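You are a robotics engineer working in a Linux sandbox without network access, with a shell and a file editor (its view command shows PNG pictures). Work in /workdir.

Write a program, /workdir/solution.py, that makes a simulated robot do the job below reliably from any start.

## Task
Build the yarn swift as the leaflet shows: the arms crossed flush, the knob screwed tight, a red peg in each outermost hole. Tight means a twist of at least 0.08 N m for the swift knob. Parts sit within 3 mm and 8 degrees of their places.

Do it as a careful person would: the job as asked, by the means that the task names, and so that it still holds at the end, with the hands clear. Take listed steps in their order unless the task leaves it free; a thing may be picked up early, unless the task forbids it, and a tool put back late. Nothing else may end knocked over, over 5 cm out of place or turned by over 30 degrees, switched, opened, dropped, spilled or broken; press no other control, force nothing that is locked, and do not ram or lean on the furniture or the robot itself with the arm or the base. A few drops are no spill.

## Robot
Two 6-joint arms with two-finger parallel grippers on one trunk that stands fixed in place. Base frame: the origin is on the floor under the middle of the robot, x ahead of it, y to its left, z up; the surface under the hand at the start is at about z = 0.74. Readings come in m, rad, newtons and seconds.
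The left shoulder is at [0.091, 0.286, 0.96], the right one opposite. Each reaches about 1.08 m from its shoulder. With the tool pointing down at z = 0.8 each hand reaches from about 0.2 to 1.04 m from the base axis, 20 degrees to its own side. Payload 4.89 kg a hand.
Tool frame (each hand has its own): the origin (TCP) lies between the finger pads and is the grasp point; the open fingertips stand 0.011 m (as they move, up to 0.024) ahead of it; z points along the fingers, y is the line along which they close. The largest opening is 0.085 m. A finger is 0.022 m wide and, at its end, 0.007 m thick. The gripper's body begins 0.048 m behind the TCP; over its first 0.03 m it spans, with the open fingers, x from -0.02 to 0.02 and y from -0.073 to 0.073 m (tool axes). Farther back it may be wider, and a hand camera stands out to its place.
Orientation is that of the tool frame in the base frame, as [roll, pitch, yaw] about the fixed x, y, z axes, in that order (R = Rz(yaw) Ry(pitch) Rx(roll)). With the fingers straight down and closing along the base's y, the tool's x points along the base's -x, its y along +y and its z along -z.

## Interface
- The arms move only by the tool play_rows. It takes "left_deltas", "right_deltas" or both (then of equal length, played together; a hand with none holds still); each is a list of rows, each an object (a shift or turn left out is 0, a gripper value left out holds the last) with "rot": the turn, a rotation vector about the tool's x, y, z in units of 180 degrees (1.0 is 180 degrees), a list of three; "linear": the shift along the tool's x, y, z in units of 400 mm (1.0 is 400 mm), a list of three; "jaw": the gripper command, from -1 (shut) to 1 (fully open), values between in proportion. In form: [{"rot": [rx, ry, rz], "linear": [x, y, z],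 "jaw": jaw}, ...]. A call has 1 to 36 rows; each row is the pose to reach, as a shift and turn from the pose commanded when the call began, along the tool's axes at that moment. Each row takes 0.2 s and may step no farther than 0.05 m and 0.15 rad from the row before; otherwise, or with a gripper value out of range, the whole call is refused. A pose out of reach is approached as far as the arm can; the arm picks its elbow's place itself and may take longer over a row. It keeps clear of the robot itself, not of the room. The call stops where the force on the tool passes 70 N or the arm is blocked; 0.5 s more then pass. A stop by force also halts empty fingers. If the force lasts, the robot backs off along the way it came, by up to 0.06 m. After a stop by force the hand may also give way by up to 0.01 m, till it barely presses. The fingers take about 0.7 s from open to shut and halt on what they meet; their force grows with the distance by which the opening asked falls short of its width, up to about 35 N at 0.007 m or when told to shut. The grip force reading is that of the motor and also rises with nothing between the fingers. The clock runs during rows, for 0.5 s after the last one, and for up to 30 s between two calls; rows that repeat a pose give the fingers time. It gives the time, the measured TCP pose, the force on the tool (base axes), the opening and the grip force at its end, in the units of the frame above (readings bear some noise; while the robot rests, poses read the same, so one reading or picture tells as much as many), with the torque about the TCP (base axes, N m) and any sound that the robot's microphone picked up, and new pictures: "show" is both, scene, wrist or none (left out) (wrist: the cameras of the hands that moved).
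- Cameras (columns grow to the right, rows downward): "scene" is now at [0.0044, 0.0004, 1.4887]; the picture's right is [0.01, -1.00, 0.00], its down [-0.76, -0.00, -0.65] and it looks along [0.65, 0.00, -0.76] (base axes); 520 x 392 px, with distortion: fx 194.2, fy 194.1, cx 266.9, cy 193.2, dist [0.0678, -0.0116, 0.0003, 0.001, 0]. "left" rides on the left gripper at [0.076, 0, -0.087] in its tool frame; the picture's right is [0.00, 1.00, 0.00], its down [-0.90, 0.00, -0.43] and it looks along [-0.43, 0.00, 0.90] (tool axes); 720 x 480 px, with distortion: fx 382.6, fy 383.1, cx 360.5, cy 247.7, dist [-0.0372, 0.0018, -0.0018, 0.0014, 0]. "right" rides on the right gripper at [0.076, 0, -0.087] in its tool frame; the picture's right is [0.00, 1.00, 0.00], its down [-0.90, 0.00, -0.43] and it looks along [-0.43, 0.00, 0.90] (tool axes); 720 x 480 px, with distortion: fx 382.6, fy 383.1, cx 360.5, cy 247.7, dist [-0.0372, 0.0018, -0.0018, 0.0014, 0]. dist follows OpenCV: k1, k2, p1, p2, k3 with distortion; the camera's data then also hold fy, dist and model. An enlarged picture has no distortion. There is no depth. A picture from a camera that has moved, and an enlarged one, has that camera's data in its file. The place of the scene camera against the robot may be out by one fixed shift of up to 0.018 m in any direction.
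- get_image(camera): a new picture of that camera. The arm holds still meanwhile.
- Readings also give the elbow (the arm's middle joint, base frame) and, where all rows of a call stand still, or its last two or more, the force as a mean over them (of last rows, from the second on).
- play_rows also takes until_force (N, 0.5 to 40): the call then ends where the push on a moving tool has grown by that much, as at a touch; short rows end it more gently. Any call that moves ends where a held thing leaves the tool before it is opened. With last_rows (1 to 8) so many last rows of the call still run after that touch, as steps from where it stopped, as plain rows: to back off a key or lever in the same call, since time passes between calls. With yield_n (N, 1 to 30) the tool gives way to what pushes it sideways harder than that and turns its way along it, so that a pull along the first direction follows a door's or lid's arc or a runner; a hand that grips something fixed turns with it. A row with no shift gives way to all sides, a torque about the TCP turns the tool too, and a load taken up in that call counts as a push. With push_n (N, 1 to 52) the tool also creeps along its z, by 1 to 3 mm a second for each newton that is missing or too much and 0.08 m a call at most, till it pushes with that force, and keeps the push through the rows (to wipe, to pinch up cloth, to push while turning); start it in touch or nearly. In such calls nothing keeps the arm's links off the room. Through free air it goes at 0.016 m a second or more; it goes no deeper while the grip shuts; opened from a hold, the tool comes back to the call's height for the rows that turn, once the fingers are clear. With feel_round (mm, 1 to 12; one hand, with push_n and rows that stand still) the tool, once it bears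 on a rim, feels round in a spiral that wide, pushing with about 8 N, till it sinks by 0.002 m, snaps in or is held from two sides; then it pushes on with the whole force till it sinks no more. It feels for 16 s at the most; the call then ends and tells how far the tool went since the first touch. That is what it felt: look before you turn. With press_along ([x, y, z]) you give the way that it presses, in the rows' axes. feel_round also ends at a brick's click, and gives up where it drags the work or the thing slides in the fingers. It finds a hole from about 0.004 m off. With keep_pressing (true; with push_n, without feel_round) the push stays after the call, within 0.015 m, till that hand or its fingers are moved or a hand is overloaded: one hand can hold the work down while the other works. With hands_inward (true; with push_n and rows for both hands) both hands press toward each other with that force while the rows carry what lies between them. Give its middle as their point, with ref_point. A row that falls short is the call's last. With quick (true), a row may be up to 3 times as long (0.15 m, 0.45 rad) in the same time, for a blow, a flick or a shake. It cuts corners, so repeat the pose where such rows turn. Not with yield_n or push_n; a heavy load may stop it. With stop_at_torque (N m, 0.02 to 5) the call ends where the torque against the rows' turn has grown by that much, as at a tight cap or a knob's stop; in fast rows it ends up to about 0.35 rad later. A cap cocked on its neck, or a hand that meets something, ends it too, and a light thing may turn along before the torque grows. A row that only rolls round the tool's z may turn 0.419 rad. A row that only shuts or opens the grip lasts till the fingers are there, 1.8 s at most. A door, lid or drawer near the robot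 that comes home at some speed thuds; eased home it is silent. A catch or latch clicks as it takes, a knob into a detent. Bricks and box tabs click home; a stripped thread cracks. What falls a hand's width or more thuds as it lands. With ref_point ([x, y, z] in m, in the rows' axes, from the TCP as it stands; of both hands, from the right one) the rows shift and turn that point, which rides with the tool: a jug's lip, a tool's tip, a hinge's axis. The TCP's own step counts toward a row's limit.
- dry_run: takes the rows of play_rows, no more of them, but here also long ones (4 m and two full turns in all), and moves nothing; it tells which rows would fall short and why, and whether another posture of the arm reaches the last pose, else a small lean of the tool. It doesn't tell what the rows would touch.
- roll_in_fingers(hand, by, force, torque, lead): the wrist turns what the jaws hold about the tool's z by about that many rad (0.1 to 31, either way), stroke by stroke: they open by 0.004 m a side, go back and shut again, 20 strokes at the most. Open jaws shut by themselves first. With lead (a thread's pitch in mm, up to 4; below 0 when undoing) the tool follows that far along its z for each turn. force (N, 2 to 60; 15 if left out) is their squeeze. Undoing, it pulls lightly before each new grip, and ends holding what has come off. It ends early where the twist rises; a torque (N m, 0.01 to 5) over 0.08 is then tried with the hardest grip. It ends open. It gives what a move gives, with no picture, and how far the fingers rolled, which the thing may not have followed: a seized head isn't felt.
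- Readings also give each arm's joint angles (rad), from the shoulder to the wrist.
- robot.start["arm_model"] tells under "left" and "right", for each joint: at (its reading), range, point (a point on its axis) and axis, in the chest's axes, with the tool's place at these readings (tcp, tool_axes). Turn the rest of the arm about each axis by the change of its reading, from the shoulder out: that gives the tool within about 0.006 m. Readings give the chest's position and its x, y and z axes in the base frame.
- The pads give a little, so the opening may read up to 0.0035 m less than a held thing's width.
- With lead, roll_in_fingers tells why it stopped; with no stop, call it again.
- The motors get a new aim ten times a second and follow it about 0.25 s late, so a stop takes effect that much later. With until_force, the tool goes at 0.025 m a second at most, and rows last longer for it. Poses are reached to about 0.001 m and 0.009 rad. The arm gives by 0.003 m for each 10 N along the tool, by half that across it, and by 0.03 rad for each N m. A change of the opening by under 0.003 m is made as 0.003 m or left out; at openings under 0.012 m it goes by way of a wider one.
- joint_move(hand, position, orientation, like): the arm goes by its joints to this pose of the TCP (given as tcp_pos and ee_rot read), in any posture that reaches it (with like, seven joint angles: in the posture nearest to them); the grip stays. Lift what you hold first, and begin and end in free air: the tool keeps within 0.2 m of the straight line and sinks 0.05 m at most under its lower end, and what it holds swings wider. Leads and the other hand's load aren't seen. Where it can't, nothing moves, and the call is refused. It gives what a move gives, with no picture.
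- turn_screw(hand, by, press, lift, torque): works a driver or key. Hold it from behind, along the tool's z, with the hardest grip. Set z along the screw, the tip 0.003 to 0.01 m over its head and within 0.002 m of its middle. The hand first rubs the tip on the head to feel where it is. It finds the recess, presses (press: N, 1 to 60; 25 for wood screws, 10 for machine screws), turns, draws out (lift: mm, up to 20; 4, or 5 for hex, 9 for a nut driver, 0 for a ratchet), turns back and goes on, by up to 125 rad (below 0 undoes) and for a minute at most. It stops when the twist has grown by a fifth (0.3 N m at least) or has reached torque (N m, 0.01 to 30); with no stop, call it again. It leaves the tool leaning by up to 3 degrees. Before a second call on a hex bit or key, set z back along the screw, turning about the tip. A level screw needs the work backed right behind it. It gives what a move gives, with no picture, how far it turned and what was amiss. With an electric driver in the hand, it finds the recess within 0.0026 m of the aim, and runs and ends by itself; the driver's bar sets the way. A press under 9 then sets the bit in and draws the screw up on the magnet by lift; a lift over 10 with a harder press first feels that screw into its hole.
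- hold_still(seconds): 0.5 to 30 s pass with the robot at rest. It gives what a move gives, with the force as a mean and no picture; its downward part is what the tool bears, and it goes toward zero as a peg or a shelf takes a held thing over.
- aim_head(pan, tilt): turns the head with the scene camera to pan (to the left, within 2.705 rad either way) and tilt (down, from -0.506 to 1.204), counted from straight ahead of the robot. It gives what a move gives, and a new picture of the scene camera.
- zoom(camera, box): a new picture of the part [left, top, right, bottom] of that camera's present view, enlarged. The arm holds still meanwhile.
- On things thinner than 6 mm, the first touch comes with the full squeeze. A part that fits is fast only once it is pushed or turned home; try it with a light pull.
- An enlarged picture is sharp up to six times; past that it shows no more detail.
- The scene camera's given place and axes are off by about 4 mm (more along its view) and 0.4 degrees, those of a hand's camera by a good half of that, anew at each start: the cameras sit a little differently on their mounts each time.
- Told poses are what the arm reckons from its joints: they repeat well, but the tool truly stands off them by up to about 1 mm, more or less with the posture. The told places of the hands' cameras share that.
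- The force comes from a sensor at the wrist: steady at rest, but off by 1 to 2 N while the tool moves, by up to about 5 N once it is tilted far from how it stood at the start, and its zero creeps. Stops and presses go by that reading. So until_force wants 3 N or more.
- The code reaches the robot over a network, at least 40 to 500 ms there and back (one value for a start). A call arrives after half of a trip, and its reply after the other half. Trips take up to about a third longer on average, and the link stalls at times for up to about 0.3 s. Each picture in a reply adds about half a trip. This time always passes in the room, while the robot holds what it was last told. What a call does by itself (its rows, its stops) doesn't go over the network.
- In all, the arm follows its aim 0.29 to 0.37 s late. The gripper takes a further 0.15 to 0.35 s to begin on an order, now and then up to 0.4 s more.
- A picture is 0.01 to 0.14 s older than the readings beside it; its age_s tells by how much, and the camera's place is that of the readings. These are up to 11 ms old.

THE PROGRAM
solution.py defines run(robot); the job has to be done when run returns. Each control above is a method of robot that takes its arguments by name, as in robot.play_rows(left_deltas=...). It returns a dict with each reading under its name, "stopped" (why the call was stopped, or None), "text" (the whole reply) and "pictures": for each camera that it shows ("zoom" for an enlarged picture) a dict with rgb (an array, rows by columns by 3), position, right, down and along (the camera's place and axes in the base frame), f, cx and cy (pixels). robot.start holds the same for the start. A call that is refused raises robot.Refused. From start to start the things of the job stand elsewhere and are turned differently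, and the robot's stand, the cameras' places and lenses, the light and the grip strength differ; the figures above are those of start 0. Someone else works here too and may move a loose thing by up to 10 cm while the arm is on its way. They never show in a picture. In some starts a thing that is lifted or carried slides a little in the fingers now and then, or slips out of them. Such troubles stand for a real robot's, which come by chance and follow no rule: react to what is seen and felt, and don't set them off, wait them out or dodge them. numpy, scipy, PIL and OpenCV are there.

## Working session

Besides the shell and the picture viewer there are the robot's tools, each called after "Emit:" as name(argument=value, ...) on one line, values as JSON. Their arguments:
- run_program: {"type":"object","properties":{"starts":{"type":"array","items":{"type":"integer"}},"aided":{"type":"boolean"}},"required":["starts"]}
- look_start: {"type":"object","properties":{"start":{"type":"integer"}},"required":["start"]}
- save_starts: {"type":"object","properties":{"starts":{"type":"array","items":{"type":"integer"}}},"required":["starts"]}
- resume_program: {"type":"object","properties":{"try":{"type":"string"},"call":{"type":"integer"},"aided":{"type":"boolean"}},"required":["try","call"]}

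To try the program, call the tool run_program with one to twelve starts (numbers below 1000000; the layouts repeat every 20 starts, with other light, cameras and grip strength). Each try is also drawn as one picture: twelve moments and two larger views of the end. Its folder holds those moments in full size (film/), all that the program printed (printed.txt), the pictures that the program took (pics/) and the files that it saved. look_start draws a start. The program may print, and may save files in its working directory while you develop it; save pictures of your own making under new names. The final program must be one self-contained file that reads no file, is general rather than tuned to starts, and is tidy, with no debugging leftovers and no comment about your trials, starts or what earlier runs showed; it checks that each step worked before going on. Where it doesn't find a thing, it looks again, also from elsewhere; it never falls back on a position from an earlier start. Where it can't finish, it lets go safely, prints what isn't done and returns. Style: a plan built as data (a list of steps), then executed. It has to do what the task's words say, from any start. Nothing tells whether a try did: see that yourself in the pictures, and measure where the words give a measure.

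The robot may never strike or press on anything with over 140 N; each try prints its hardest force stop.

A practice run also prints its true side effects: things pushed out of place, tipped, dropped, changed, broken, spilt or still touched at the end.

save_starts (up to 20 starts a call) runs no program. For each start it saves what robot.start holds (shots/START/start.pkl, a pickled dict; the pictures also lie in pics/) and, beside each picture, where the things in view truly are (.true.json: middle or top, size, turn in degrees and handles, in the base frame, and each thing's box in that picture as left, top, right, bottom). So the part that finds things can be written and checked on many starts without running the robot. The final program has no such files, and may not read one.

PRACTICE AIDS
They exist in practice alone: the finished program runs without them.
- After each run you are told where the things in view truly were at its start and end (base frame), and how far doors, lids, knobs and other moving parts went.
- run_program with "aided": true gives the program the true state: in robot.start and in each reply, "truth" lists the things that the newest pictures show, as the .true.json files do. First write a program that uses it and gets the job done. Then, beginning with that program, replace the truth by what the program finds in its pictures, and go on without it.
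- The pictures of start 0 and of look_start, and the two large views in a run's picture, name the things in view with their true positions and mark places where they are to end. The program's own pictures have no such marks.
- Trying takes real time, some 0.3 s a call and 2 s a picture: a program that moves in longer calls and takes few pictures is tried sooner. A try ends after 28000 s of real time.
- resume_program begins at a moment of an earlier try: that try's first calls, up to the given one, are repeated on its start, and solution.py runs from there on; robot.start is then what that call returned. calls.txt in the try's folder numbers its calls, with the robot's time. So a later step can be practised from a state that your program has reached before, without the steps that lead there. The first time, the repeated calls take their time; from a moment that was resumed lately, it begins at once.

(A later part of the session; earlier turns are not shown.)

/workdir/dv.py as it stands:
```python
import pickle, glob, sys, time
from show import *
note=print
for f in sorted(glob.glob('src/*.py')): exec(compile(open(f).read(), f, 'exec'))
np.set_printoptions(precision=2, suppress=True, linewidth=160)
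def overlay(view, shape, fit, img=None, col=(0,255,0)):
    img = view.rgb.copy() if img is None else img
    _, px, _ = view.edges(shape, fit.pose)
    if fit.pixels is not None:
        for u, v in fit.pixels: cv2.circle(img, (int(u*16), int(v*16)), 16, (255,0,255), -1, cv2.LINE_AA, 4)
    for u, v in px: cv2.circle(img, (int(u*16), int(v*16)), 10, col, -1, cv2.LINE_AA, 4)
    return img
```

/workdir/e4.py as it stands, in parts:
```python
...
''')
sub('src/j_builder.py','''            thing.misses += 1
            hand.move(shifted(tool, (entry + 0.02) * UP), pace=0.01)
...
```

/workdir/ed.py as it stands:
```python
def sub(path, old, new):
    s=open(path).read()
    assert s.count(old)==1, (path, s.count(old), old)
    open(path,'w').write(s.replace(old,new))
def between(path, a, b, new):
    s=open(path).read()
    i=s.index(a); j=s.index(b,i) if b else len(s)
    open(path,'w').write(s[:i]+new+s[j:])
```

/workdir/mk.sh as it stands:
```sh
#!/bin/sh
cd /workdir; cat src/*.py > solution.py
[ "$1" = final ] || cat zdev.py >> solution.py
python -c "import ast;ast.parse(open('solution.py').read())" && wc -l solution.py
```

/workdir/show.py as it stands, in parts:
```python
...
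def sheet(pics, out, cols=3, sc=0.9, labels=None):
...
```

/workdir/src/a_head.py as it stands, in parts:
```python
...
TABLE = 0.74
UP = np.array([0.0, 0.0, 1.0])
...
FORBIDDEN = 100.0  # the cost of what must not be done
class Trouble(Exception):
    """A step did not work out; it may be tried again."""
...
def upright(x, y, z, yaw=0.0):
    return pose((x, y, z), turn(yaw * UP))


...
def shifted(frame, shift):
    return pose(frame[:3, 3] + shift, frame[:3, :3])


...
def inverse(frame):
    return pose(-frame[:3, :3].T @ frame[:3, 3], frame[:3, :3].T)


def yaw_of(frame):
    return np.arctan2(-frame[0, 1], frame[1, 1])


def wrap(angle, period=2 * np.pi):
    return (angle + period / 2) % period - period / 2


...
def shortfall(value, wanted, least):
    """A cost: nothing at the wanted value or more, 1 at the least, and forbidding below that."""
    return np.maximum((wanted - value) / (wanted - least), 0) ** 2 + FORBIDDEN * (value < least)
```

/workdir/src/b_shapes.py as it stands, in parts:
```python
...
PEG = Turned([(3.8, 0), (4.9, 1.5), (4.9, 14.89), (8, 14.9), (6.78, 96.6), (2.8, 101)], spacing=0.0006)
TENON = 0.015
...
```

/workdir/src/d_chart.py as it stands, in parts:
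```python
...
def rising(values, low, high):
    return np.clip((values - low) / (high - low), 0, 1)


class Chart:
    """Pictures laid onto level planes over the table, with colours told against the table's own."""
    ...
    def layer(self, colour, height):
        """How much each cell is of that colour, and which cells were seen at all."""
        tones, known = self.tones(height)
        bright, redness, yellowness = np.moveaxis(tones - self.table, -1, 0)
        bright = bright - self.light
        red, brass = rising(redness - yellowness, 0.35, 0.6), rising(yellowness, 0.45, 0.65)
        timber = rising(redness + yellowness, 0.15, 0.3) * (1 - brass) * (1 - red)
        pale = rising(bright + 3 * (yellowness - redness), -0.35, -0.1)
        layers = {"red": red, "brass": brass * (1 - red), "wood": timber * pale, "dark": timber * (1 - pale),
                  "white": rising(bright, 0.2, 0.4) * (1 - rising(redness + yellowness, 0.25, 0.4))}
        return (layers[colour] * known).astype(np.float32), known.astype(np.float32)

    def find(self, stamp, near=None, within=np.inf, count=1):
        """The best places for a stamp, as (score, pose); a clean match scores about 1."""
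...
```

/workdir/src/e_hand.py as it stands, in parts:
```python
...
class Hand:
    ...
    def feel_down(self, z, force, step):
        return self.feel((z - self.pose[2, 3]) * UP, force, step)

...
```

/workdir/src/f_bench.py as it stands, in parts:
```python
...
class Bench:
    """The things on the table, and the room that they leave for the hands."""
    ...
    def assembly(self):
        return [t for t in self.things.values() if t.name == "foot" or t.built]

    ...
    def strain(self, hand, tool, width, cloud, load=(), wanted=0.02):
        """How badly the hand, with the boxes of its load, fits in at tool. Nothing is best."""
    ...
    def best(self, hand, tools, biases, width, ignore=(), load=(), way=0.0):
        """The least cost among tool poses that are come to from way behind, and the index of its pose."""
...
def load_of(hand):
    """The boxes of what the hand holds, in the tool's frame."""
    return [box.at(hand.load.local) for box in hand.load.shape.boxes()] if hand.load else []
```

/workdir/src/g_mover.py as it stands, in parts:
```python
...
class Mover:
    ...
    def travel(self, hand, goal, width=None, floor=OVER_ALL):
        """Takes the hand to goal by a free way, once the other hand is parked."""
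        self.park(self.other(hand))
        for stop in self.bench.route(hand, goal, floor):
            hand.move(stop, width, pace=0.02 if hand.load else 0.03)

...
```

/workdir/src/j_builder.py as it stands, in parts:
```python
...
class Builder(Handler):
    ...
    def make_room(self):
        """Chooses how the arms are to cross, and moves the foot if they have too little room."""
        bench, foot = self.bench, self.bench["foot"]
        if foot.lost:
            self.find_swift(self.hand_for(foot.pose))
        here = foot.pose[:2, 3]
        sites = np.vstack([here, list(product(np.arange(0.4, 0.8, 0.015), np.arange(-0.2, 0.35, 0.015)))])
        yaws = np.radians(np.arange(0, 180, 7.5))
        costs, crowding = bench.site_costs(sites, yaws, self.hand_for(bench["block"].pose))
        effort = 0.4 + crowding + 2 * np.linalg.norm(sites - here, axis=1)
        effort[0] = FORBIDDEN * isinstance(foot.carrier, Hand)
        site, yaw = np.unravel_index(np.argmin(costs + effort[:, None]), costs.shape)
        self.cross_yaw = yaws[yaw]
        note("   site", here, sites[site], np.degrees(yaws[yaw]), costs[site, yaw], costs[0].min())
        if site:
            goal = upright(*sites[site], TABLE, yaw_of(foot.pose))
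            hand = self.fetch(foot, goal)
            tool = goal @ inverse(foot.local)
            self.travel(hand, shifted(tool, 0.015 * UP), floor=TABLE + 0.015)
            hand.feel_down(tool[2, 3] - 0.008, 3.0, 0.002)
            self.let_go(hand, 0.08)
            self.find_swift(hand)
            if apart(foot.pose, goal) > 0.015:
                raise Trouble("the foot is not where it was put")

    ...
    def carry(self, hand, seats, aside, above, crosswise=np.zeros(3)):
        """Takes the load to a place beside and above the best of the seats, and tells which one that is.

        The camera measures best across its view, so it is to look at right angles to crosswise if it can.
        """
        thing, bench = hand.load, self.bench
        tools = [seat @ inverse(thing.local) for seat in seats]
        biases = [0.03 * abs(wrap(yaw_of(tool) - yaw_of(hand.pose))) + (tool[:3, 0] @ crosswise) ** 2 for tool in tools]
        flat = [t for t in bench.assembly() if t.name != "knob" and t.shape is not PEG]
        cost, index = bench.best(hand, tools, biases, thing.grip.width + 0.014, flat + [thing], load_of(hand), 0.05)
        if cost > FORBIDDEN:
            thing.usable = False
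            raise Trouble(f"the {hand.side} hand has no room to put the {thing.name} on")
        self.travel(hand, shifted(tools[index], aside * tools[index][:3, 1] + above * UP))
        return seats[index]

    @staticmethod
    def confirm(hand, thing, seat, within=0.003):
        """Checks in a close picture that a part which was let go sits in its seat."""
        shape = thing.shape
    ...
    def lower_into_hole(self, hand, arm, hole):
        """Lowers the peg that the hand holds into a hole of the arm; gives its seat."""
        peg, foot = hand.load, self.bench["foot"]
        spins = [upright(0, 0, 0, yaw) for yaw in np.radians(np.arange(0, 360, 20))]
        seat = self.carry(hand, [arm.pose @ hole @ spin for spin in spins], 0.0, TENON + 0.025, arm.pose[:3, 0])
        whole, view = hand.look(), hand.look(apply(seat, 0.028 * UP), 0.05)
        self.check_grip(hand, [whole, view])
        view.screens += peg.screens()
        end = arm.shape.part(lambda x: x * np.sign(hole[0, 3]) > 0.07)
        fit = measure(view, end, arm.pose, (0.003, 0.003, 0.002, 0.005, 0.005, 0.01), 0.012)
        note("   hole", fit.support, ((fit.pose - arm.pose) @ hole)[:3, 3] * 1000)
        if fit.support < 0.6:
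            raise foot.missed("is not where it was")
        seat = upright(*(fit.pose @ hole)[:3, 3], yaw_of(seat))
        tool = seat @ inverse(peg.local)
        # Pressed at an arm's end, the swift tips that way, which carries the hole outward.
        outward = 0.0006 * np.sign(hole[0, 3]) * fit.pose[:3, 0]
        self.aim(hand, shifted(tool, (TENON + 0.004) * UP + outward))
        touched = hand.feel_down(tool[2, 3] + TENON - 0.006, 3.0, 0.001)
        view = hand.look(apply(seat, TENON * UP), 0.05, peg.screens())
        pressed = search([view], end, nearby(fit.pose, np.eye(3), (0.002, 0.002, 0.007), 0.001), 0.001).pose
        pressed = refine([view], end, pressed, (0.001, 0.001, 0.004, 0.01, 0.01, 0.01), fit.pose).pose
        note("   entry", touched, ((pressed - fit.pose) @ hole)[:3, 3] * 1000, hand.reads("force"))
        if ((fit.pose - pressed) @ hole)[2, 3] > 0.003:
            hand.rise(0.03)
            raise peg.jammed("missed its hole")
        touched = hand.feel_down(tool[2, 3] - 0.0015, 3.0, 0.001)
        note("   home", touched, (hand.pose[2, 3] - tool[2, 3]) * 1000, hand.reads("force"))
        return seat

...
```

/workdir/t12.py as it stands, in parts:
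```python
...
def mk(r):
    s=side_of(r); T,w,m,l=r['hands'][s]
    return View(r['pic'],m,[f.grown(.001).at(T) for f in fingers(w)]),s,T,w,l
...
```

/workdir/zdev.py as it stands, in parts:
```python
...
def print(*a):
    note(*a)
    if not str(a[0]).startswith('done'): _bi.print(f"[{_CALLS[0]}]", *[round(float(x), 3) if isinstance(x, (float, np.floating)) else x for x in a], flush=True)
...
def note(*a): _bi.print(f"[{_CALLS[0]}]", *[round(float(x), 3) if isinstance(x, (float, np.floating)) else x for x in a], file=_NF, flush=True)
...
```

```bash
cd /workdir; cat t15.py; for s in 40 42 43 44 48; do echo == $s; grep -E "entry|  home|  hole" runs/023_start$s/notes.txt | cut -c1-100 | awk '{printf "%s | ", $0; if ($0 ~ /home/) print ""}' | sed 's/  */ /g' | cut -c1-260; done
```

```text
from t12 import *
rows=[]
for d in sorted(glob.glob('runs/018*')+glob.glob('runs/021*')):
    L=load(d[5:])
    for i,r in enumerate(L):
        if not r['hands'] or len(r['fits'])!=1 or r['fits'][0]['name']!='SLAT': continue
        v,s,T,w,l=mk(r)
        if not l or 'peg' not in l[0]: continue
        a=L[i-1]['fits'][-1]['pose']; b=r['fits'][0]['pose']; tip=(T@l[1])[:3,3]
        loc=apply(inverse(a),tip); sg=np.sign(loc[0]); h=np.array([sg*.17,0,.016])
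        dz=(apply(b,h)-apply(a,h))[2]*1000; mv=(apply(inverse(a),apply(b,h))-h)*1000
        rows.append((sg*loc[0]*1000-170,loc[1]*1000,dz,mv[0]*sg,mv[1],abs(T[:3,0]@a[:3,0]),np.sign(T[:3,1]@a[:3,0]*sg),l[1][0,2]*1000,d[-2:],r['call']))
for x in sorted(rows):
    if abs(x[7])<60: print(' '.join(f'{y:+.2f}' if not isinstance(y,(str,int)) else str(y) for y in x), 'MISS' if x[2]<-3 else '')
== 40
[199] hole 0.966 [-1.584 0.7 -0.694] | [203] entry False [-0.1 -0.221 -0.155] [-0.7 0.2 0.5] | [204] home False -1.251 [-0.7 0.3 0.1] | 
[222] hole 0.98 [-1.486 -0.638 0.902] | [227] entry False [ 0.08 -0.137 -1.305] [-1.2 0.5 0. ] | [228] home False -1.969 [-0.3 0.6 0. ] | 
[249] hole 0.885 [-2.858 0.04 -0.251] | [255] entry False [ 0.071 -0.244 -0.392] [-0.7 0.8 -0.1] | [256] home False -1.417 [-0.8 0.3 0.4] | 
[275] hole 0.985 [-0.896 -0.204 -0.001] | [278] entry False [-0.032 0.24 -0.088] [-0.9 1. -1. ] | [279] home False -0.907 [-0.9 -0.3 0.3] | 
== 42
[198] hole 0.988 [-0.095 -0.231 -0.07 ] | [205] entry False [ 0.159 0.294 -3.913] [ 0.3 -0.2 0.4] | [211] hole 0.985 [-0.043 0.576 -0.231] | [217] entry False [-0.055 -0.204 -0.436] [ 0.1 -0.2 0.1] | [218] home False -1.25 [-0.4 -0.4 0.2] | 
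[238] hole 0.895 [-0.096 0.517 1.507] | [241] entry False [ 0.051 -0.316 -1.203] [-0.2 0.3 -0.5] | [242] home False -1.55 [-0.1 0.3 0. ] | 
[259] hole 0.988 [ 0.022 0.783 -0.758] | [266] entry False [ 0.228 -0.317 0.224] [-0.6 0.3 -0.4] | [267] home False -1.445 [-0.1 0.1 0.4] | 
[286] hole 0.981 [-0.063 1.551 0.207] | [290] entry False [-0.22 0.171 -0.018] [ 0.2 -0.1 -0.6] | [291] home False -0.809 [-0.1 0.1 0.6] | 
== 43
[175] hole 0.985 [ 0.325 0.379 -0.101] | [181] entry False [-0.259 -0.255 -0.121] [ 0.6 -0.1 0.3] | [182] home False -1.457 [ 0.5 -0.5 0.7] | 
[200] hole 0.977 [-0.112 0.319 0.907] | [203] entry False [-0.302 0.028 -0.731] [ 0.9 -0.3 0.3] | [204] home False -1.427 [ 1. -0.3 0.5] | 
[223] hole 0.992 [-0.033 -0.679 -0.281] | [228] entry False [-0.266 0.015 -4.059] [ 0.2 -0.3 0.6] | [234] hole 0.996 [-0.519 -0.552 -0.272] | [238] entry False [ 0.33 0.02 -0.343] [ 0.8 -0.3 0.6] | [239] home False -1.628 [ 0.7 -0.4 0.9] | 
[257] hole 0.992 [0.353 0.023 0.455] | [260] entry False [-0.042 0.098 -0.086] [ 0.9 -0.1 0.4] | [261] home False -1.444 [0.3 0.3 1.1] | 
== 44
[208] hole 0.957 [-0.205 0.001 -0.238] | [213] entry False [ 0.387 0.054 -0.31 ] [-0.7 0.2 -2.3] | [214] home False -1.003 [-0.4 0.5 -1.9] | 
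[232] hole 0.973 [0.547 0.174 0.555] | [235] entry False [0.141 0.335 0.303] [ 0.2 0.1 -2. ] | [236] home False -1.576 [ 0.7 0. -1.3] | 
[255] hole 1.0 [ 0.438 0.357 -0.888] | [261] entry False [-0.56 -0.108 -3.83 ] [-0.5 0.4 -1.4] | [267] hole 0.996 [ 0.183 -0.025 -0.597] | [270] entry False [ 0.124 0.033 -0.057] [-0.3 -0.2 -2.1] | [271] home False -2.147 [-0.1 1.2 -2.4] | 
[289] hole 0.972 [-0.034 0.568 -0.015] | [294] entry False [-0.141 0.347 0.182] [ 0.1 0.5 -2.3] | [295] home False -1.634 [-0.2 0.9 -1.3] | 
== 48
[183] hole 0.972 [ 2.147 0.04 -0.563] | [188] entry False [0.562 0.249 0.048] [ 0.1 -0.1 -0.2] | [189] home False -1.858 [ 0.3 0.2 -0.4] | 
[211] hole 0.953 [ 1.622 -0.519 0.699] | [216] entry False [ 0.099 -0.28 -0.902] [ 0.2 0. -0.3] | [217] home False -1.445 [ 0.9 -0.1 0. ] | 
[238] hole 0.981 [ 2.348 -0.932 -0.426] | [241] entry False [-0.038 -0.159 0.016] [ 0.5 0.1 -0.4] | [242] home False -1.93 [ 0.3 -0.4 0.5] | 
[262] hole 0.988 [ 1.18 0.897 -0.035] | [266] entry False [ 0.446 -0.576 -0.253] [ 0.5 -0.1 -0.7] | [267] home False -1.546 [-0.1 -0.3 -0.2] | 
```

```bash
cd /workdir; sed -i "s#glob.glob('runs/018\*')+glob.glob('runs/021\*')#glob.glob('runs/'+sys.argv[1]+'*')#; s#len(r\['fits'\])!=1 or#len(r['fits'])!=1 or len(L[i-1]['fits'])<2 or#" t15.py; python t15.py 023; grep -E "^\[(19[0-9]|20[0-9]|21[01])\]" runs/023_start42/notes.txt | cut -c1-150
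```

```text
+0.11 +0.26 +0.18 -0.16 +0.39 +0.07 -1.00 -3.26 44 294 
+0.13 -0.43 +0.02 -0.13 -0.05 +0.08 +1.00 -4.22 48 241 
+0.13 -0.64 +0.22 +0.04 -0.32 +0.08 +1.00 +1.84 42 266 
+0.15 +0.15 -0.15 +0.13 +0.16 +0.08 -1.00 +0.31 40 203 
+0.16 +0.15 -0.09 +0.23 -0.04 +0.06 +1.00 +3.55 40 278 
+0.16 +0.06 -0.12 -0.35 +0.19 +0.07 +1.00 -2.41 43 181 
+0.22 +0.19 -0.06 +0.10 +0.01 +0.08 +1.00 -0.12 44 270 
+0.27 +0.51 +0.30 +0.09 +0.31 +0.07 +1.00 +5.15 44 235 
+0.28 -0.68 +0.05 -0.16 -0.57 +0.07 +1.00 +0.41 48 188 
+0.28 +0.19 -0.02 +0.09 +0.32 +0.07 -1.00 -0.21 42 290 
+0.34 +0.05 -1.31 +0.10 +0.08 +0.08 +1.00 -0.96 40 227 
+0.49 -0.26 -0.34 +0.31 +0.08 +0.06 -1.00 +9.92 43 238 
+0.51 -0.18 -0.39 +0.27 +0.02 +0.07 -1.00 -3.37 40 255 
+0.55 -0.55 -0.25 -0.01 -0.70 +0.08 -1.00 +0.65 48 266 
+0.56 +0.38 -0.90 +0.31 +0.25 +0.07 -1.00 +4.72 48 216 
+0.62 +0.13 -3.83 -0.27 +0.40 +0.08 +1.00 +0.70 44 261 MISS
+0.63 -0.28 -0.44 -0.15 +0.17 +0.07 +1.00 -5.16 42 217 
+0.64 +0.01 -0.09 +0.07 +0.01 +0.07 +1.00 -1.39 43 260 
+0.68 +0.35 -1.20 +0.35 +0.27 +0.07 -1.00 +1.88 42 241 
+0.70 -0.10 -4.06 -0.03 -0.17 +0.06 -1.00 +5.30 43 228 MISS
+0.77 +0.08 -0.31 +0.27 +0.14 +0.08 -1.00 -1.38 44 213 
+0.94 -0.27 -0.73 +0.13 +0.31 +0.07 -1.00 -4.41 43 203 
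+1.34 -0.37 -3.91 +0.39 -0.21 +0.07 +1.00 -4.67 42 205 MISS
[198]    in hand first peg 0.81 [-0.39  -0.482 -0.083] [-6.177 -0.333  0.011]
[198]    in hand first peg 0.81 [-0.334 -0.481 -0.247] [-6.274 -1.819  0.01 ]
[198]    in hand first peg 0.82 [-0.525 -0.466  0.322] [-6.773  3.552  0.053]
[198]    hole 0.988 [-0.095 -0.231 -0.07 ]
[205]    entry False [ 0.159  0.294 -3.913] [ 0.3 -0.2  0.4]
[206] set the first peg: the first peg missed its hole
[211]    in hand first peg 0.81 [-0.201  0.42   0.07 ] [-0.314  0.493  0.   ]
[211]    in hand first peg 0.8 [-0.222  0.417  0.139] [-0.133  1.15  -0.001]
[211]    in hand first peg 0.81 [-0.105  0.42  -0.244] [-0.102 -2.663 -0.021]
[211]    hole 0.985 [-0.043  0.576 -0.231]
```

```bash
cd /workdir; python - <<'E'
from ed import *
J='src/j_builder.py'
sub(J,"outward = 0.0006 *","outward = 0.0003 *")
between(J,"        thing, bench = hand.load, self.bench\n        tools = [seat @ inverse","        return seats[index]",
'''        thing, bench = hand.load, self.bench
        tools = [seat @ inverse(thing.local) for seat in seats]
        hovers = [shifted(tool, aside * tool[:3, 1] + above * UP) for tool in tools]
        cloud, load = bench.cloud([thing]), load_of(hand)
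        biases = [0.03 * abs(wrap(yaw_of(hover) - yaw_of(hand.pose))) + (hover[:3, 0] @ crosswise) ** 2
                  + bench.strain(hand, hover, hand.width, cloud, load, wanted=0.01) for hover in hovers]
        flat = [t for t in bench.assembly() if t.name != "knob" and t.shape is not PEG]
        cost, index = bench.best(hand, tools, biases, thing.grip.width + 0.014, flat + [thing], load, 0.05)
        thing.usable = False  # if this grip does not get it there, it is put down and gripped anew
        if cost > FORBIDDEN:
            raise Trouble(f"the {hand.side} hand has no room to put the {thing.name} on")
        self.travel(hand, hovers[index])
        thing.usable = True
''')
sub(J,'''        effort = 0.4 + crowding + 2 * np.linalg.norm(sites - here, axis=1)
''','''        reach = np.max([np.linalg.norm(sites - hand.shoulder[:2], axis=1) for hand in self.hands.values()], axis=0)
        effort = 0.4 + crowding + 2 * np.linalg.norm(sites - here, axis=1) + shortfall(-reach, -0.68, -0.9)
''')
sub(J,'''        touched = hand.feel_down(tool[2, 3] + TENON - 0.006, 3.0, 0.001)''','''        hand.feel_down(tool[2, 3] + TENON - 0.006, 3.0, 0.001)''')
sub(J,'note("   entry", touched, ','note("   entry", ')
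sub(J,'''        touched = hand.feel_down(tool[2, 3] - 0.0015, 3.0, 0.001)''','''        hand.feel_down(tool[2, 3] - 0.0015, 3.0, 0.001)''')
sub(J,'note("   home", touched, ','note("   home", ')
E
./mk.sh
```

```text
1855 solution.py
```

Emit:
run_program(starts=[47,50,51,55,56,59,37,38], aided=true)

```text
start 47: the program ran to its end; ended at 782 s after 281 calls; force stops 0; side effects: none; picture: runs/024_start47/film.png
truly, at the start (base frame, m): swift foot middle [0.706, 0.061, 0.797], turned -177.0 degrees; white glide washer middle [0.72, -0.1, 0.755], turned -120.0 degrees; swift arm middle [0.471, 0.173, 0.748], turned -75.0 degrees; swift arm middle [0.588, -0.306, 0.748], turned -83.0 degrees; red swift peg middle [0.755, 0.332, 0.799], turned -87.0 degrees; red swift peg middle [0.757, 0.282, 0.799], turned -87.0 degrees; red swift peg middle [0.76, 0.232, 0.799], turned -87.0 degrees; red swift peg middle [0.762, 0.183, 0.799], turned -87.0 degrees; brass collar middle [0.549, -0.056, 0.746], turned -177.0 degrees; swift knob middle [0.687, -0.314, 0.757], turned -141.0 degrees; washer rest middle [0.72, -0.1, 0.746], turned -120.0 degrees; peg block middle [0.758, 0.257, 0.752], turned -87.0 degrees; swift leaflet middle [0.949, -0.085, 0.873], turned -78.0 degrees
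truly, at the end (base frame, m): swift foot middle [0.43, -0.097, 0.797], turned -177.0 degrees; swift arm middle [0.43, -0.097, 0.822], turned -113.0 degrees; swift arm middle [0.43, -0.097, 0.822], turned -23.0 degrees; red swift peg middle [0.587, -0.163, 0.865], turned 98.0 degrees; red swift peg middle [0.274, -0.031, 0.866], turned -128.0 degrees; red swift peg middle [0.364, -0.254, 0.865], turned -53.0 degrees; red swift peg middle [0.496, 0.059, 0.865], turned -53.0 degrees; brass collar middle [0.429, -0.097, 0.836], turned -177.0 degrees; swift knob middle [0.43, -0.097, 0.86], turned -141.0 degrees
[281] t 782.2 cpu 34.706

start 50: the program ran to its end; ended at 696 s after 273 calls; force stops 0; side effects: none; picture: runs/024_start50/film.png
truly, at the start (base frame, m): swift foot middle [0.679, 0.004, 0.797], turned 132.0 degrees; white glide washer middle [0.775, -0.193, 0.755], turned -116.0 degrees; swift arm middle [0.495, 0.344, 0.748], turned 69.0 degrees; swift arm middle [0.613, -0.325, 0.748], turned -95.0 degrees; red swift peg middle [0.716, 0.343, 0.799], turned -88.0 degrees; red swift peg middle [0.718, 0.293, 0.799], turned -88.0 degrees; red swift peg middle [0.72, 0.243, 0.799], turned -88.0 degrees; red swift peg middle [0.722, 0.193, 0.799], turned -88.0 degrees; brass collar middle [0.693, -0.14, 0.746], turned 45.0 degrees; swift knob middle [0.378, -0.235, 0.757], turned 4.0 degrees; peg block middle [0.719, 0.268, 0.752], turned -88.0 degrees; washer rest middle [0.775, -0.193, 0.746], turned -116.0 degrees
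truly, at the end (base frame, m): swift foot middle [0.61, -0.005, 0.797], turned 130.0 degrees; swift arm middle [0.61, -0.005, 0.822], turned -1.0 degrees; swift arm middle [0.61, -0.005, 0.822], turned -91.0 degrees; red swift peg middle [0.608, -0.175, 0.865], turned -169.0 degrees; red swift peg middle [0.613, 0.165, 0.865], turned -32.0 degrees; red swift peg middle [0.441, -0.003, 0.865], turned -122.0 degrees; red swift peg middle [0.78, -0.008, 0.865], turned -121.0 degrees; brass collar middle [0.61, -0.005, 0.836], turned 44.0 degrees; swift knob middle [0.61, -0.005, 0.86], turned 2.0 degrees
[273] t 695.6 cpu 30.608

start 51: the program ran to its end; ended at 716 s after 289 calls; force stops 0; side effects: none; picture: runs/024_start51/film.png
truly, at the start (base frame, m): swift foot middle [0.639, 0.063, 0.797], turned 81.0 degrees; white glide washer middle [0.645, -0.129, 0.755], turned -84.0 degrees; swift arm middle [0.395, 0.188, 0.748], turned -98.0 degrees; swift arm middle [0.491, -0.283, 0.748], turned -88.0 degrees; red swift peg middle [0.665, 0.408, 0.799], turned -125.0 degrees; red swift peg middle [0.636, 0.367, 0.799], turned -125.0 degrees; red swift peg middle [0.607, 0.326, 0.799], turned -125.0 degrees; red swift peg middle [0.579, 0.285, 0.799], turned -125.0 degrees; brass collar middle [0.379, -0.071, 0.746], turned 89.0 degrees; swift knob middle [0.62, -0.307, 0.757], turned -33.0 degrees; washer rest middle [0.645, -0.129, 0.746], turned -84.0 degrees; peg block middle [0.622, 0.347, 0.752], turned -125.0 degrees; swift leaflet middle [0.888, -0.027, 0.873], turned -88.0 degrees
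truly, at the end (base frame, m): swift foot middle [0.638, 0.062, 0.797], turned 81.0 degrees; swift arm middle [0.639, 0.062, 0.822], turned -45.0 degrees; swift arm middle [0.639, 0.062, 0.822], turned 45.0 degrees; red swift peg middle [0.759, 0.182, 0.865], turned 164.0 degrees; red swift peg middle [0.518, -0.058, 0.865], turned 164.0 degrees; red swift peg middle [0.759, -0.058, 0.865], turned -106.0 degrees; red swift peg middle [0.52, 0.183, 0.865], turned -105.0 degrees; brass collar middle [0.638, 0.061, 0.836], turned 89.0 degrees; swift knob middle [0.638, 0.062, 0.86], turned -12.0 degrees
[76] put on the arm with its notch up: the lower arm did not slide home
[192] set the first peg: the first peg missed its hole
[272] set the fourth peg: the fourth peg missed its hole
[289] t 716.1 cpu 33.313

start 55: the program ran to its end; ended at 800 s after 293 calls; force stops 0; side effects: none; picture: runs/024_start55/film.png
truly, at the start (base frame, m): swift foot middle [0.579, 0.001, 0.797], turned -112.0 degrees; white glide washer middle [0.618, -0.194, 0.755], turned -94.0 degrees; swift arm middle [0.792, 0.335, 0.748], turned -67.0 degrees; swift arm middle [0.436, -0.202, 0.748], turned -89.0 degrees; red swift peg middle [0.577, 0.321, 0.799], turned -117.0 degrees; red swift peg middle [0.555, 0.276, 0.799], turned -117.0 degrees; red swift peg middle [0.532, 0.232, 0.799], turned -117.0 degrees; red swift peg middle [0.509, 0.187, 0.799], turned -117.0 degrees; brass collar middle [0.709, -0.278, 0.746], turned 58.0 degrees; swift knob middle [0.662, -0.335, 0.757], turned -110.0 degrees; washer rest middle [0.618, -0.194, 0.746], turned -94.0 degrees; peg block middle [0.543, 0.254, 0.752], turned -117.0 degrees; swift leaflet middle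 [0.877, -0.12, 0.873], turned -92.0 degrees
truly, at the end (base frame, m): swift foot middle [0.574, -0.005, 0.797], turned -123.0 degrees; swift arm middle [0.575, -0.005, 0.822], turned -40.0 degrees; swift arm middle [0.575, -0.005, 0.822], turned -130.0 degrees; red swift peg middle [0.467, -0.136, 0.865], turned 159.0 degrees; red swift peg middle [0.683, 0.127, 0.865], turned 172.0 degrees; red swift peg middle [0.706, -0.113, 0.865], turned -99.0 degrees; red swift peg middle [0.444, 0.104, 0.865], turned -99.0 degrees; brass collar middle [0.575, -0.004, 0.836], turned 57.0 degrees; swift knob middle [0.574, -0.005, 0.86], turned -88.0 degrees
[50] put the washer on the spindle: the washer slipped out of the fingers
[75]    located washer 0.848 [ 0.574 -0.004  0.81 ] [0. 0. 1.]
[293] t 799.8 cpu 37.638

start 56: the program ran to its end; ended at 663 s after 279 calls; force stops 0; side effects: none; picture: runs/024_start56/film.png
truly, at the start (base frame, m): swift foot middle [0.629, 0.001, 0.797], turned 25.0 degrees; white glide washer middle [0.623, -0.182, 0.755], turned -77.0 degrees; swift arm middle [0.412, 0.325, 0.748], turned 101.0 degrees; swift arm middle [0.507, -0.359, 0.748], turned -94.0 degrees; red swift peg middle [0.687, 0.305, 0.799], turned -82.0 degrees; red swift peg middle [0.694, 0.256, 0.799], turned -82.0 degrees; red swift peg middle [0.7, 0.206, 0.799], turned -82.0 degrees; red swift peg middle [0.707, 0.156, 0.799], turned -82.0 degrees; brass collar middle [0.746, -0.338, 0.746], turned 102.0 degrees; swift knob middle [0.428, -0.208, 0.757], turned 61.0 degrees; washer rest middle [0.623, -0.182, 0.746], turned -77.0 degrees; swift leaflet middle [0.884, -0.041, 0.873], turned -92.0 degrees; peg block middle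 [0.697, 0.231, 0.752], turned -82.0 degrees
truly, at the end (base frame, m): swift foot middle [0.595, -0.006, 0.797], turned 25.0 degrees; swift arm middle [0.596, -0.006, 0.822], turned -150.0 degrees; swift arm middle [0.596, -0.006, 0.822], turned -60.0 degrees; red swift peg middle [0.681, -0.153, 0.865], turned 2.0 degrees; red swift peg middle [0.511, 0.141, 0.865], turned -2.0 degrees; red swift peg middle [0.744, 0.079, 0.865], turned -92.0 degrees; red swift peg middle [0.449, -0.091, 0.865], turned -88.0 degrees; brass collar middle [0.596, -0.006, 0.836], turned 102.0 degrees; swift knob middle [0.595, -0.006, 0.86], turned 63.0 degrees
[279] t 663.0 cpu 30.038

start 59: the program ran to its end; ended at 817 s after 299 calls; force stops 0; side effects: none; picture: runs/024_start59/film.png
truly, at the start (base frame, m): swift foot middle [0.67, -0.002, 0.797], turned -86.0 degrees; white glide washer middle [0.604, -0.147, 0.755], turned -83.0 degrees; swift arm middle [0.383, 0.071, 0.748], turned 88.0 degrees; swift arm middle [0.486, -0.311, 0.748], turned -100.0 degrees; red swift peg middle [0.581, 0.417, 0.799], turned -95.0 degrees; red swift peg middle [0.577, 0.367, 0.799], turned -95.0 degrees; red swift peg middle [0.573, 0.317, 0.799], turned -95.0 degrees; red swift peg middle [0.569, 0.267, 0.799], turned -95.0 degrees; brass collar middle [0.587, -0.304, 0.746], turned -15.0 degrees; swift knob middle [0.711, -0.175, 0.757], turned -108.0 degrees; washer rest middle [0.604, -0.147, 0.746], turned -83.0 degrees; swift leaflet middle [0.881, 0.004, 0.873], turned -92.0 degrees; peg block middle [0.575, 0.342, 0.752], turned -95.0 degrees
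truly, at the end (base frame, m): swift foot middle [0.581, 0.023, 0.797], turned -88.0 degrees; swift arm middle [0.581, 0.023, 0.822], turned 140.0 degrees; swift arm middle [0.581, 0.023, 0.822], turned -130.0 degrees; red swift peg middle [0.472, -0.107, 0.865], turned 169.0 degrees; red swift peg middle [0.69, 0.153, 0.865], turned 169.0 degrees; red swift peg middle [0.711, -0.087, 0.865], turned -101.0 degrees; red swift peg middle [0.452, 0.133, 0.865], turned -101.0 degrees; brass collar middle [0.581, 0.023, 0.836], turned 3.0 degrees; swift knob middle [0.581, 0.023, 0.86], turned -109.0 degrees
[257] set the third peg: the third peg missed its hole
[299] t 816.6 cpu 32.211

start 37: the program ran to its end; ended at 854 s after 301 calls; force stops 0; side effects: none; picture: runs/024_start37/film.png
truly, at the start (base frame, m): 
truly, at the end (base frame, m): swift foot middle [0.641, 0.025, 0.797], turned 126.0 degrees; swift arm middle [0.642, 0.025, 0.822], turned 22.0 degrees; swift arm middle [0.642, 0.025, 0.822], turned -68.0 degrees; red swift peg middle [0.706, -0.132, 0.865], turned -6.0 degrees; red swift peg middle [0.577, 0.183, 0.865], turned -6.0 degrees; red swift peg middle [0.799, 0.09, 0.865], turned -96.0 degrees; red swift peg middle [0.484, -0.039, 0.865], turned -96.0 degrees; brass collar middle [0.641, 0.026, 0.836], turned 42.0 degrees; swift knob middle [0.641, 0.025, 0.86], turned -138.0 degrees
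[160] screw the knob tight: the knob is not between the fingers
[214] set the first peg: the first peg missed its hole
[301] t 854.0 cpu 33.799

start 38: the program ran to its end; ended at 725 s after 263 calls; force stops 0; side effects: none; picture: runs/024_start38/film.png
truly, at the start (base frame, m): 
truly, at the end (base frame, m): swift foot middle [0.593, 0.009, 0.797], turned -28.0 degrees; swift arm middle [0.594, 0.01, 0.822], turned 143.0 degrees; swift arm middle [0.594, 0.009, 0.822], turned 53.0 degrees; red swift peg middle [0.696, 0.145, 0.865], turned -65.0 degrees; red swift peg middle [0.492, -0.126, 0.865], turned -68.0 degrees; red swift peg middle [0.73, -0.092, 0.865], turned 25.0 degrees; red swift peg middle [0.457, 0.112, 0.865], turned 25.0 degrees; brass collar middle [0.593, 0.009, 0.836], turned 135.0 degrees; swift knob middle [0.593, 0.009, 0.86], turned -172.0 degrees
[248] set the fourth peg: the fourth peg missed its hole
[263] t 725.1 cpu 31.108
```

```bash
cd /workdir; python t15.py 024 | awk '{print $1,$2,$3,$7,$9,$10,$11}' | paste - - ; sed -n '/^4[4-9] /p;/^5[0-3] /p' runs/024_start55/trace.txt | cut -c1-190; grep -E "^\[(3[3-9]|4[0-9]|5[0-9]|6[0-9]|7[0-5])\]" runs/024_start55/notes.txt | cut -c1-130; echo; sed -n '/^15[4-9] /p;/^16[0-9] /p' runs/024_start37/trace.txt | cut -c1-150; grep -E "^\[(15[0-9]|16[0-9])\]" runs/024_start37/notes.txt | cut -c1-130
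```

```text
-0.20 -0.27 -3.83 +1.00 51 191 MISS	-0.15 -0.05 -0.02 +1.00 59 268 
-0.11 +0.30 -0.03 -1.00 37 296 	-0.11 -0.21 +0.04 +1.00 55 219 
-0.09 -0.38 +0.30 +1.00 51 200 	-0.07 -0.33 +0.17 -1.00 51 223 
-0.01 +0.40 -4.34 -1.00 37 213 MISS	+0.10 -0.07 -0.11 -1.00 50 219 
+0.16 -0.21 +0.11 -1.00 55 241 	+0.18 -0.52 +0.05 +1.00 37 247 
+0.19 +0.28 +0.07 -1.00 51 247 	+0.20 -0.15 +0.08 -1.00 56 274 
+0.20 +0.31 +0.03 +1.00 38 257 	+0.24 -0.34 -0.20 -1.00 59 294 
+0.25 +0.22 +0.00 -1.00 47 225 	+0.25 +0.03 -0.20 -1.00 56 201 
+0.25 +0.13 +0.04 +1.00 56 249 	+0.27 -0.31 +0.06 +1.00 37 272 
+0.31 -0.35 +0.16 +1.00 56 224 	+0.31 +0.36 +0.14 -1.00 50 267 
+0.31 +0.13 -0.10 -1.00 37 222 	+0.32 -0.54 -0.33 -1.00 38 224 
+0.34 +0.56 -0.09 +1.00 59 200 	+0.36 -0.41 -3.60 +1.00 51 271 MISS
+0.40 -0.09 -4.01 +1.00 38 247 MISS	+0.41 -0.69 +0.08 +1.00 51 283 
+0.45 -0.02 +0.03 -1.00 55 287 	+0.46 -0.19 -0.31 +1.00 38 173 
+0.46 -0.24 +0.21 +1.00 50 243 	+0.47 -0.04 +0.17 +1.00 55 265 
+0.50 -0.44 +0.35 +1.00 47 201 	+0.51 -0.00 +0.19 +1.00 47 275 
+0.53 +0.16 -0.78 -1.00 59 228 	+0.54 -0.05 -1.34 +1.00 50 194 
+0.56 -0.43 -0.20 -1.00 47 251 	+0.62 +0.25 -0.24 -1.00 38 198 
+0.80 -0.06 -4.24 +1.00 59 256 MISS	
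44 92.7 play r [0.5788, -0.0, 0.9104] [-3.137, 0.003, -2.946] F[0.6, -0.5, 0.0] T[0.08, 0.07, -0.01] w0.0373 g32.7 [] 
47 95.7 play r [0.5788, 0.0009, 0.8814] [-3.134, 0.012, -2.946] F[0.3, -0.5, 0.7] T[0.05, 0.04, 0.01] w0.0373 g32.4 [] 
48 99.0 play r [0.5798, 0.0012, 0.8707] [-3.131, 0.012, -2.946] F[0.3, -0.2, -1.8] T[-0.03, -0.04, 0.01] w0.0205 g32.9 [('until_force', 4.0)] stopped in row 13 (right hand): the force on the
49 101.4 play r [0.5797, 0.0025, 0.8701] [-3.129, 0.014, -2.946] F[0.8, 0.2, 1.0] T[0.06, 0.01, 0.03] w0.0205 g32.5 [('until_force', 8.0)] stopped in row 8 (right hand): the force on the too
50 103.2 play r [0.5784, -0.0004, 0.8954] [3.138, 0.007, -2.946] F[-0.3, -1.3, -4.3] T[0.18, -0.04, 0.0] w0.0071 g32.8 [] 
51 105.1 play r [0.5519, -0.0159, 0.9713] [3.138, 0.0, -2.618] F[-0.1, 0.1, -0.1] T[-0.01, -0.01, -0.01] w0.0849 g0.2 [] 
53 112.7 play r [0.5774, 0.0293, 0.97] [3.14, 0.005, 1.567] F[-0.1, 0.0, 0.8] T[-0.01, -0.01, 0.01] w0.0849 g0.0 [] 
[34]    grasp washer right True 0.41 [ 0.  0. -1.] 0.0
[37]    close look washer 0.966 [-0.843  0.368  0.   ]
[46]    in hand washer 0.9 [ 0.752 -0.265  1.521] [-0.08   6.992 -0.003]
[46]    in hand washer 0.9 [ 0.226 -0.256  2.272] [-0.114 -5.447  0.002]
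[46]    in hand washer 0.9 [ 0.22  -0.258  2.282] [-0.039 -6.051  0.007]
[46]    thread 0.932 [-0.076  0.066  0.   ]
[49]    down [ 0.632  1.542 37.07 ] 2.5 [0.8 0.2 1. ]
[50] put the washer on the spindle: the washer slipped out of the fingers
[52]    sight 0.3 [ 0.438 -0.088] 0.164
[54]    sight 0.3 [0.576 0.164] 0.165
[57]    sight 0.3 [ 0.723 -0.076] 0.164
[65]    sight 0.3 [ 0.78  -0.011] 0.159
[67]    sight 0.3 [ 0.783 -0.038] 0.165
[70]    sight 0.422 [0.54 0.01] 0.083
[74]    sight 0.658 [ 0.603 -0.02 ] 0.07
[75]    flat 0.859 [0.009 0.015 1.   ] 0.848 [-0.012  0.003 -0.   ]
[75]    located washer 0.848 [ 0.574 -0.004  0.81 ] [0. 0. 1.]
[75]    grasp washer right True 0.708 [-0. -0. -1.] 0.0

154 360.5 play r [0.7844, -0.2334, 0.8475] [-3.136, 0.0, -3.14] F[0.3, -0.2, 0.0] T[0.02, 0.03, 0.01] w0.0483 g0.1 [] 
156 362.7 play r [0.7836, -0.2343, 0.8373] [-3.136, 0.0, -3.14] F[0.5, -0.4, 0.4] T[0.06, 0.06, 0.01] w0.0483 g0.1 [] 
157 367.2 play r [0.7841, -0.2347, 0.7771] [-3.136, 0.0, -3.14] F[0.5, 0.0, 0.9] T[0.01, 0.06, 0.02] w0.0483 g0.0 [('until_force', 5.0)] 
158 369.7 play r [0.7841, -0.2349, 0.7772] [3.14, 0.0, 3.136] F[0.3, -0.6, 0.3] T[0.1, 0.01, 0.01] w0.0 g30.4 [] 
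159 372.2 play r [0.7842, -0.2348, 0.7772] [3.14, 0.0, 3.136] F[0.3, -0.5, 0.3] T[0.07, 0.02, 0.0] w0.0483 g0.0 [] 
160 374.5 play r [0.7842, -0.2351, 0.8471] [3.14, 0.0, 3.136] F[0.7, -0.3, -0.6] T[0.04, 0.09, -0.01] w0.0483 g0.1 [] 
161 376.2 play r [0.7842, -0.2347, 0.8911] [3.14, 0.0, 3.136] F[0.0, -0.3, -0.3] T[0.04, -0.03, 0.0] w0.0851 g0.0 [] 
162 378.3 play r [0.7535, -0.2348, 0.9895] [3.14, 0.002, -3.138] F[0.4, -0.2, -0.7] T[0.03, 0.05, 0.0] w0.0851 g0.2 [] 
164 381.4 play r [0.7714, -0.2925, 0.876] [-3.137, -0.003, 3.136] F[0.4, 0.0, 0.4] T[0.01, 0.04, 0.02] w0.0483 g0.1 [] 
165 382.9 play r [0.7723, -0.2913, 0.8472] [3.14, 0.002, -3.138] F[0.6, -0.7, 0.4] T[0.09, 0.05, 0.01] w0.0483 g0.1 [] 
167 385.1 play r [0.7713, -0.2915, 0.8371] [3.14, 0.003, -3.138] F[0.3, -0.7, 1.0] T[0.09, 0.02, 0.0] w0.0483 g0.0 [] 
168 389.6 play r [0.7713, -0.2913, 0.7769] [3.14, 0.002, -3.138] F[0.7, -0.5, 0.7] T[0.08, 0.09, 0.01] w0.0483 g0.1 [('until_force', 5.0)] 
169 391.8 play r [0.7713, -0.2913, 0.777] [3.14, 0.002, -3.138] F[0.9, -0.5, 0.9] T[0.08, 0.1, 0.01] w0.0336 g44.2 [] 
[150]    confirm collar 0.921 [-0.026  0.501 -0.157]
[150] done: put on the collar
[152]    grasp knob right True 0.0 [ 0.  0. -1.] 0.0
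[155]    close look knob 0.954 [-0.713 -0.698  0.   ]
[160] screw the knob tight: the knob is not between the fingers
[163]    grasp knob right True 0.0 [ 0.  0. -1.] 0.0
[166]    close look knob 0.984 [-0.345  0.203  0.   ]
```

```bash
cd /workdir; python lg.py 024_start55 -c 46,52,54,74,75,78
```

```text
(no output)
```

View /workdir/pics/a.png

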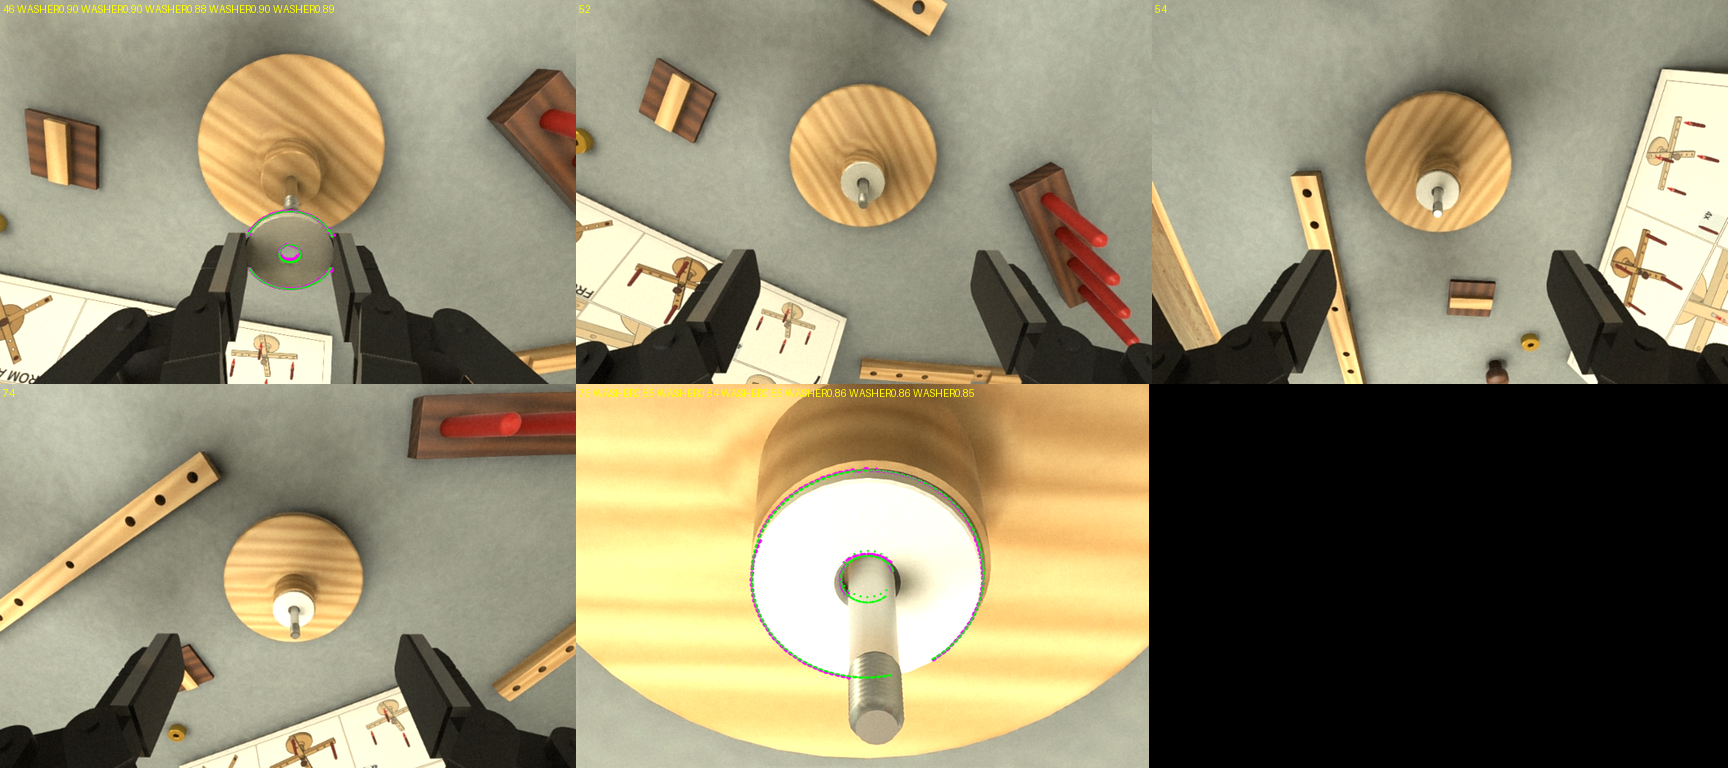

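```bash
cd /workdir; python - <<'E'
from ed import *
sub('src/d_chart.py','''        layers = {"red": red, "brass": brass * (1 - red), "wood": timber * pale, "dark": timber * (1 - pale),
                  "white": rising(bright, 0.2, 0.4) * (1 - rising(redness + yellowness, 0.25, 0.4))}
''','''        on_wood = rising(ndimage.gaussian_filter(timber * known, 0.03 / self.cell), 0.3, 0.5)
        white = rising(bright + 0.45 * on_wood, 0.2, 0.4) * (1 - rising(redness + yellowness, 0.2, 0.35))
        layers = {"red": red, "brass": brass * (1 - red), "wood": timber * pale, "dark": timber * (1 - pale),
                  "white": white}
''')
E
cat > t24.py <<'E'
from t12 import *
L=load('024_start55'); st=Bench()['washer'].stamp; ims=[]
for r in L:
    if r['call'] in (34,52,54,57,65,74) and r['pic'].get('dist') is not None:
        v,s,T,w,l=mk(r); g=upright(.579,0,TABLE) if r['call']>34 else upright(.618,-.194,TABLE)
        c=Chart([v],g[:2,3]-.2,g[:2,3]+.2)
        print(r['call'],[(round(float(a),2),p[:2,3]) for a,p in c.find(st,near=g,count=2)])
        ims.append(np.dstack([c.layer('white',.015)[0],c.layer('wood',.015)[0]*.4,c.layer('wood',.015)[1]*.3])*255)
sheet([i.astype('u1') for i in ims],'pics/a.png',cols=6,sc=1.5)
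E
python t24.py
```

```text
34 [(0.82, array([ 0.62, -0.2 ])), (0.84, array([ 0.8 , -0.08]))]
52 [(0.8, array([0.6 , 0.01])), (0.39, array([ 0.78, -0.18]))]
54 [(0.71, array([ 0.57, -0.03])), (0.3, array([0.58, 0.16]))]
57 [(0.75, array([0.55, 0.01])), (0.3, array([ 0.72, -0.07]))]
65 [(0.82, array([0.58, 0.01])), (0.3, array([ 0.47, -0.07]))]
74 [(0.89, array([ 0.6 , -0.02])), (0.42, array([ 0.78, -0.18]))]
```

View /workdir/pics/a.png

```text
read_image /workdir/pics/a.png failed: ret.returncode=1, ret.stderr=b'convert: the picture is 6480x720 pixels; each side may be at most 4096\n'
```

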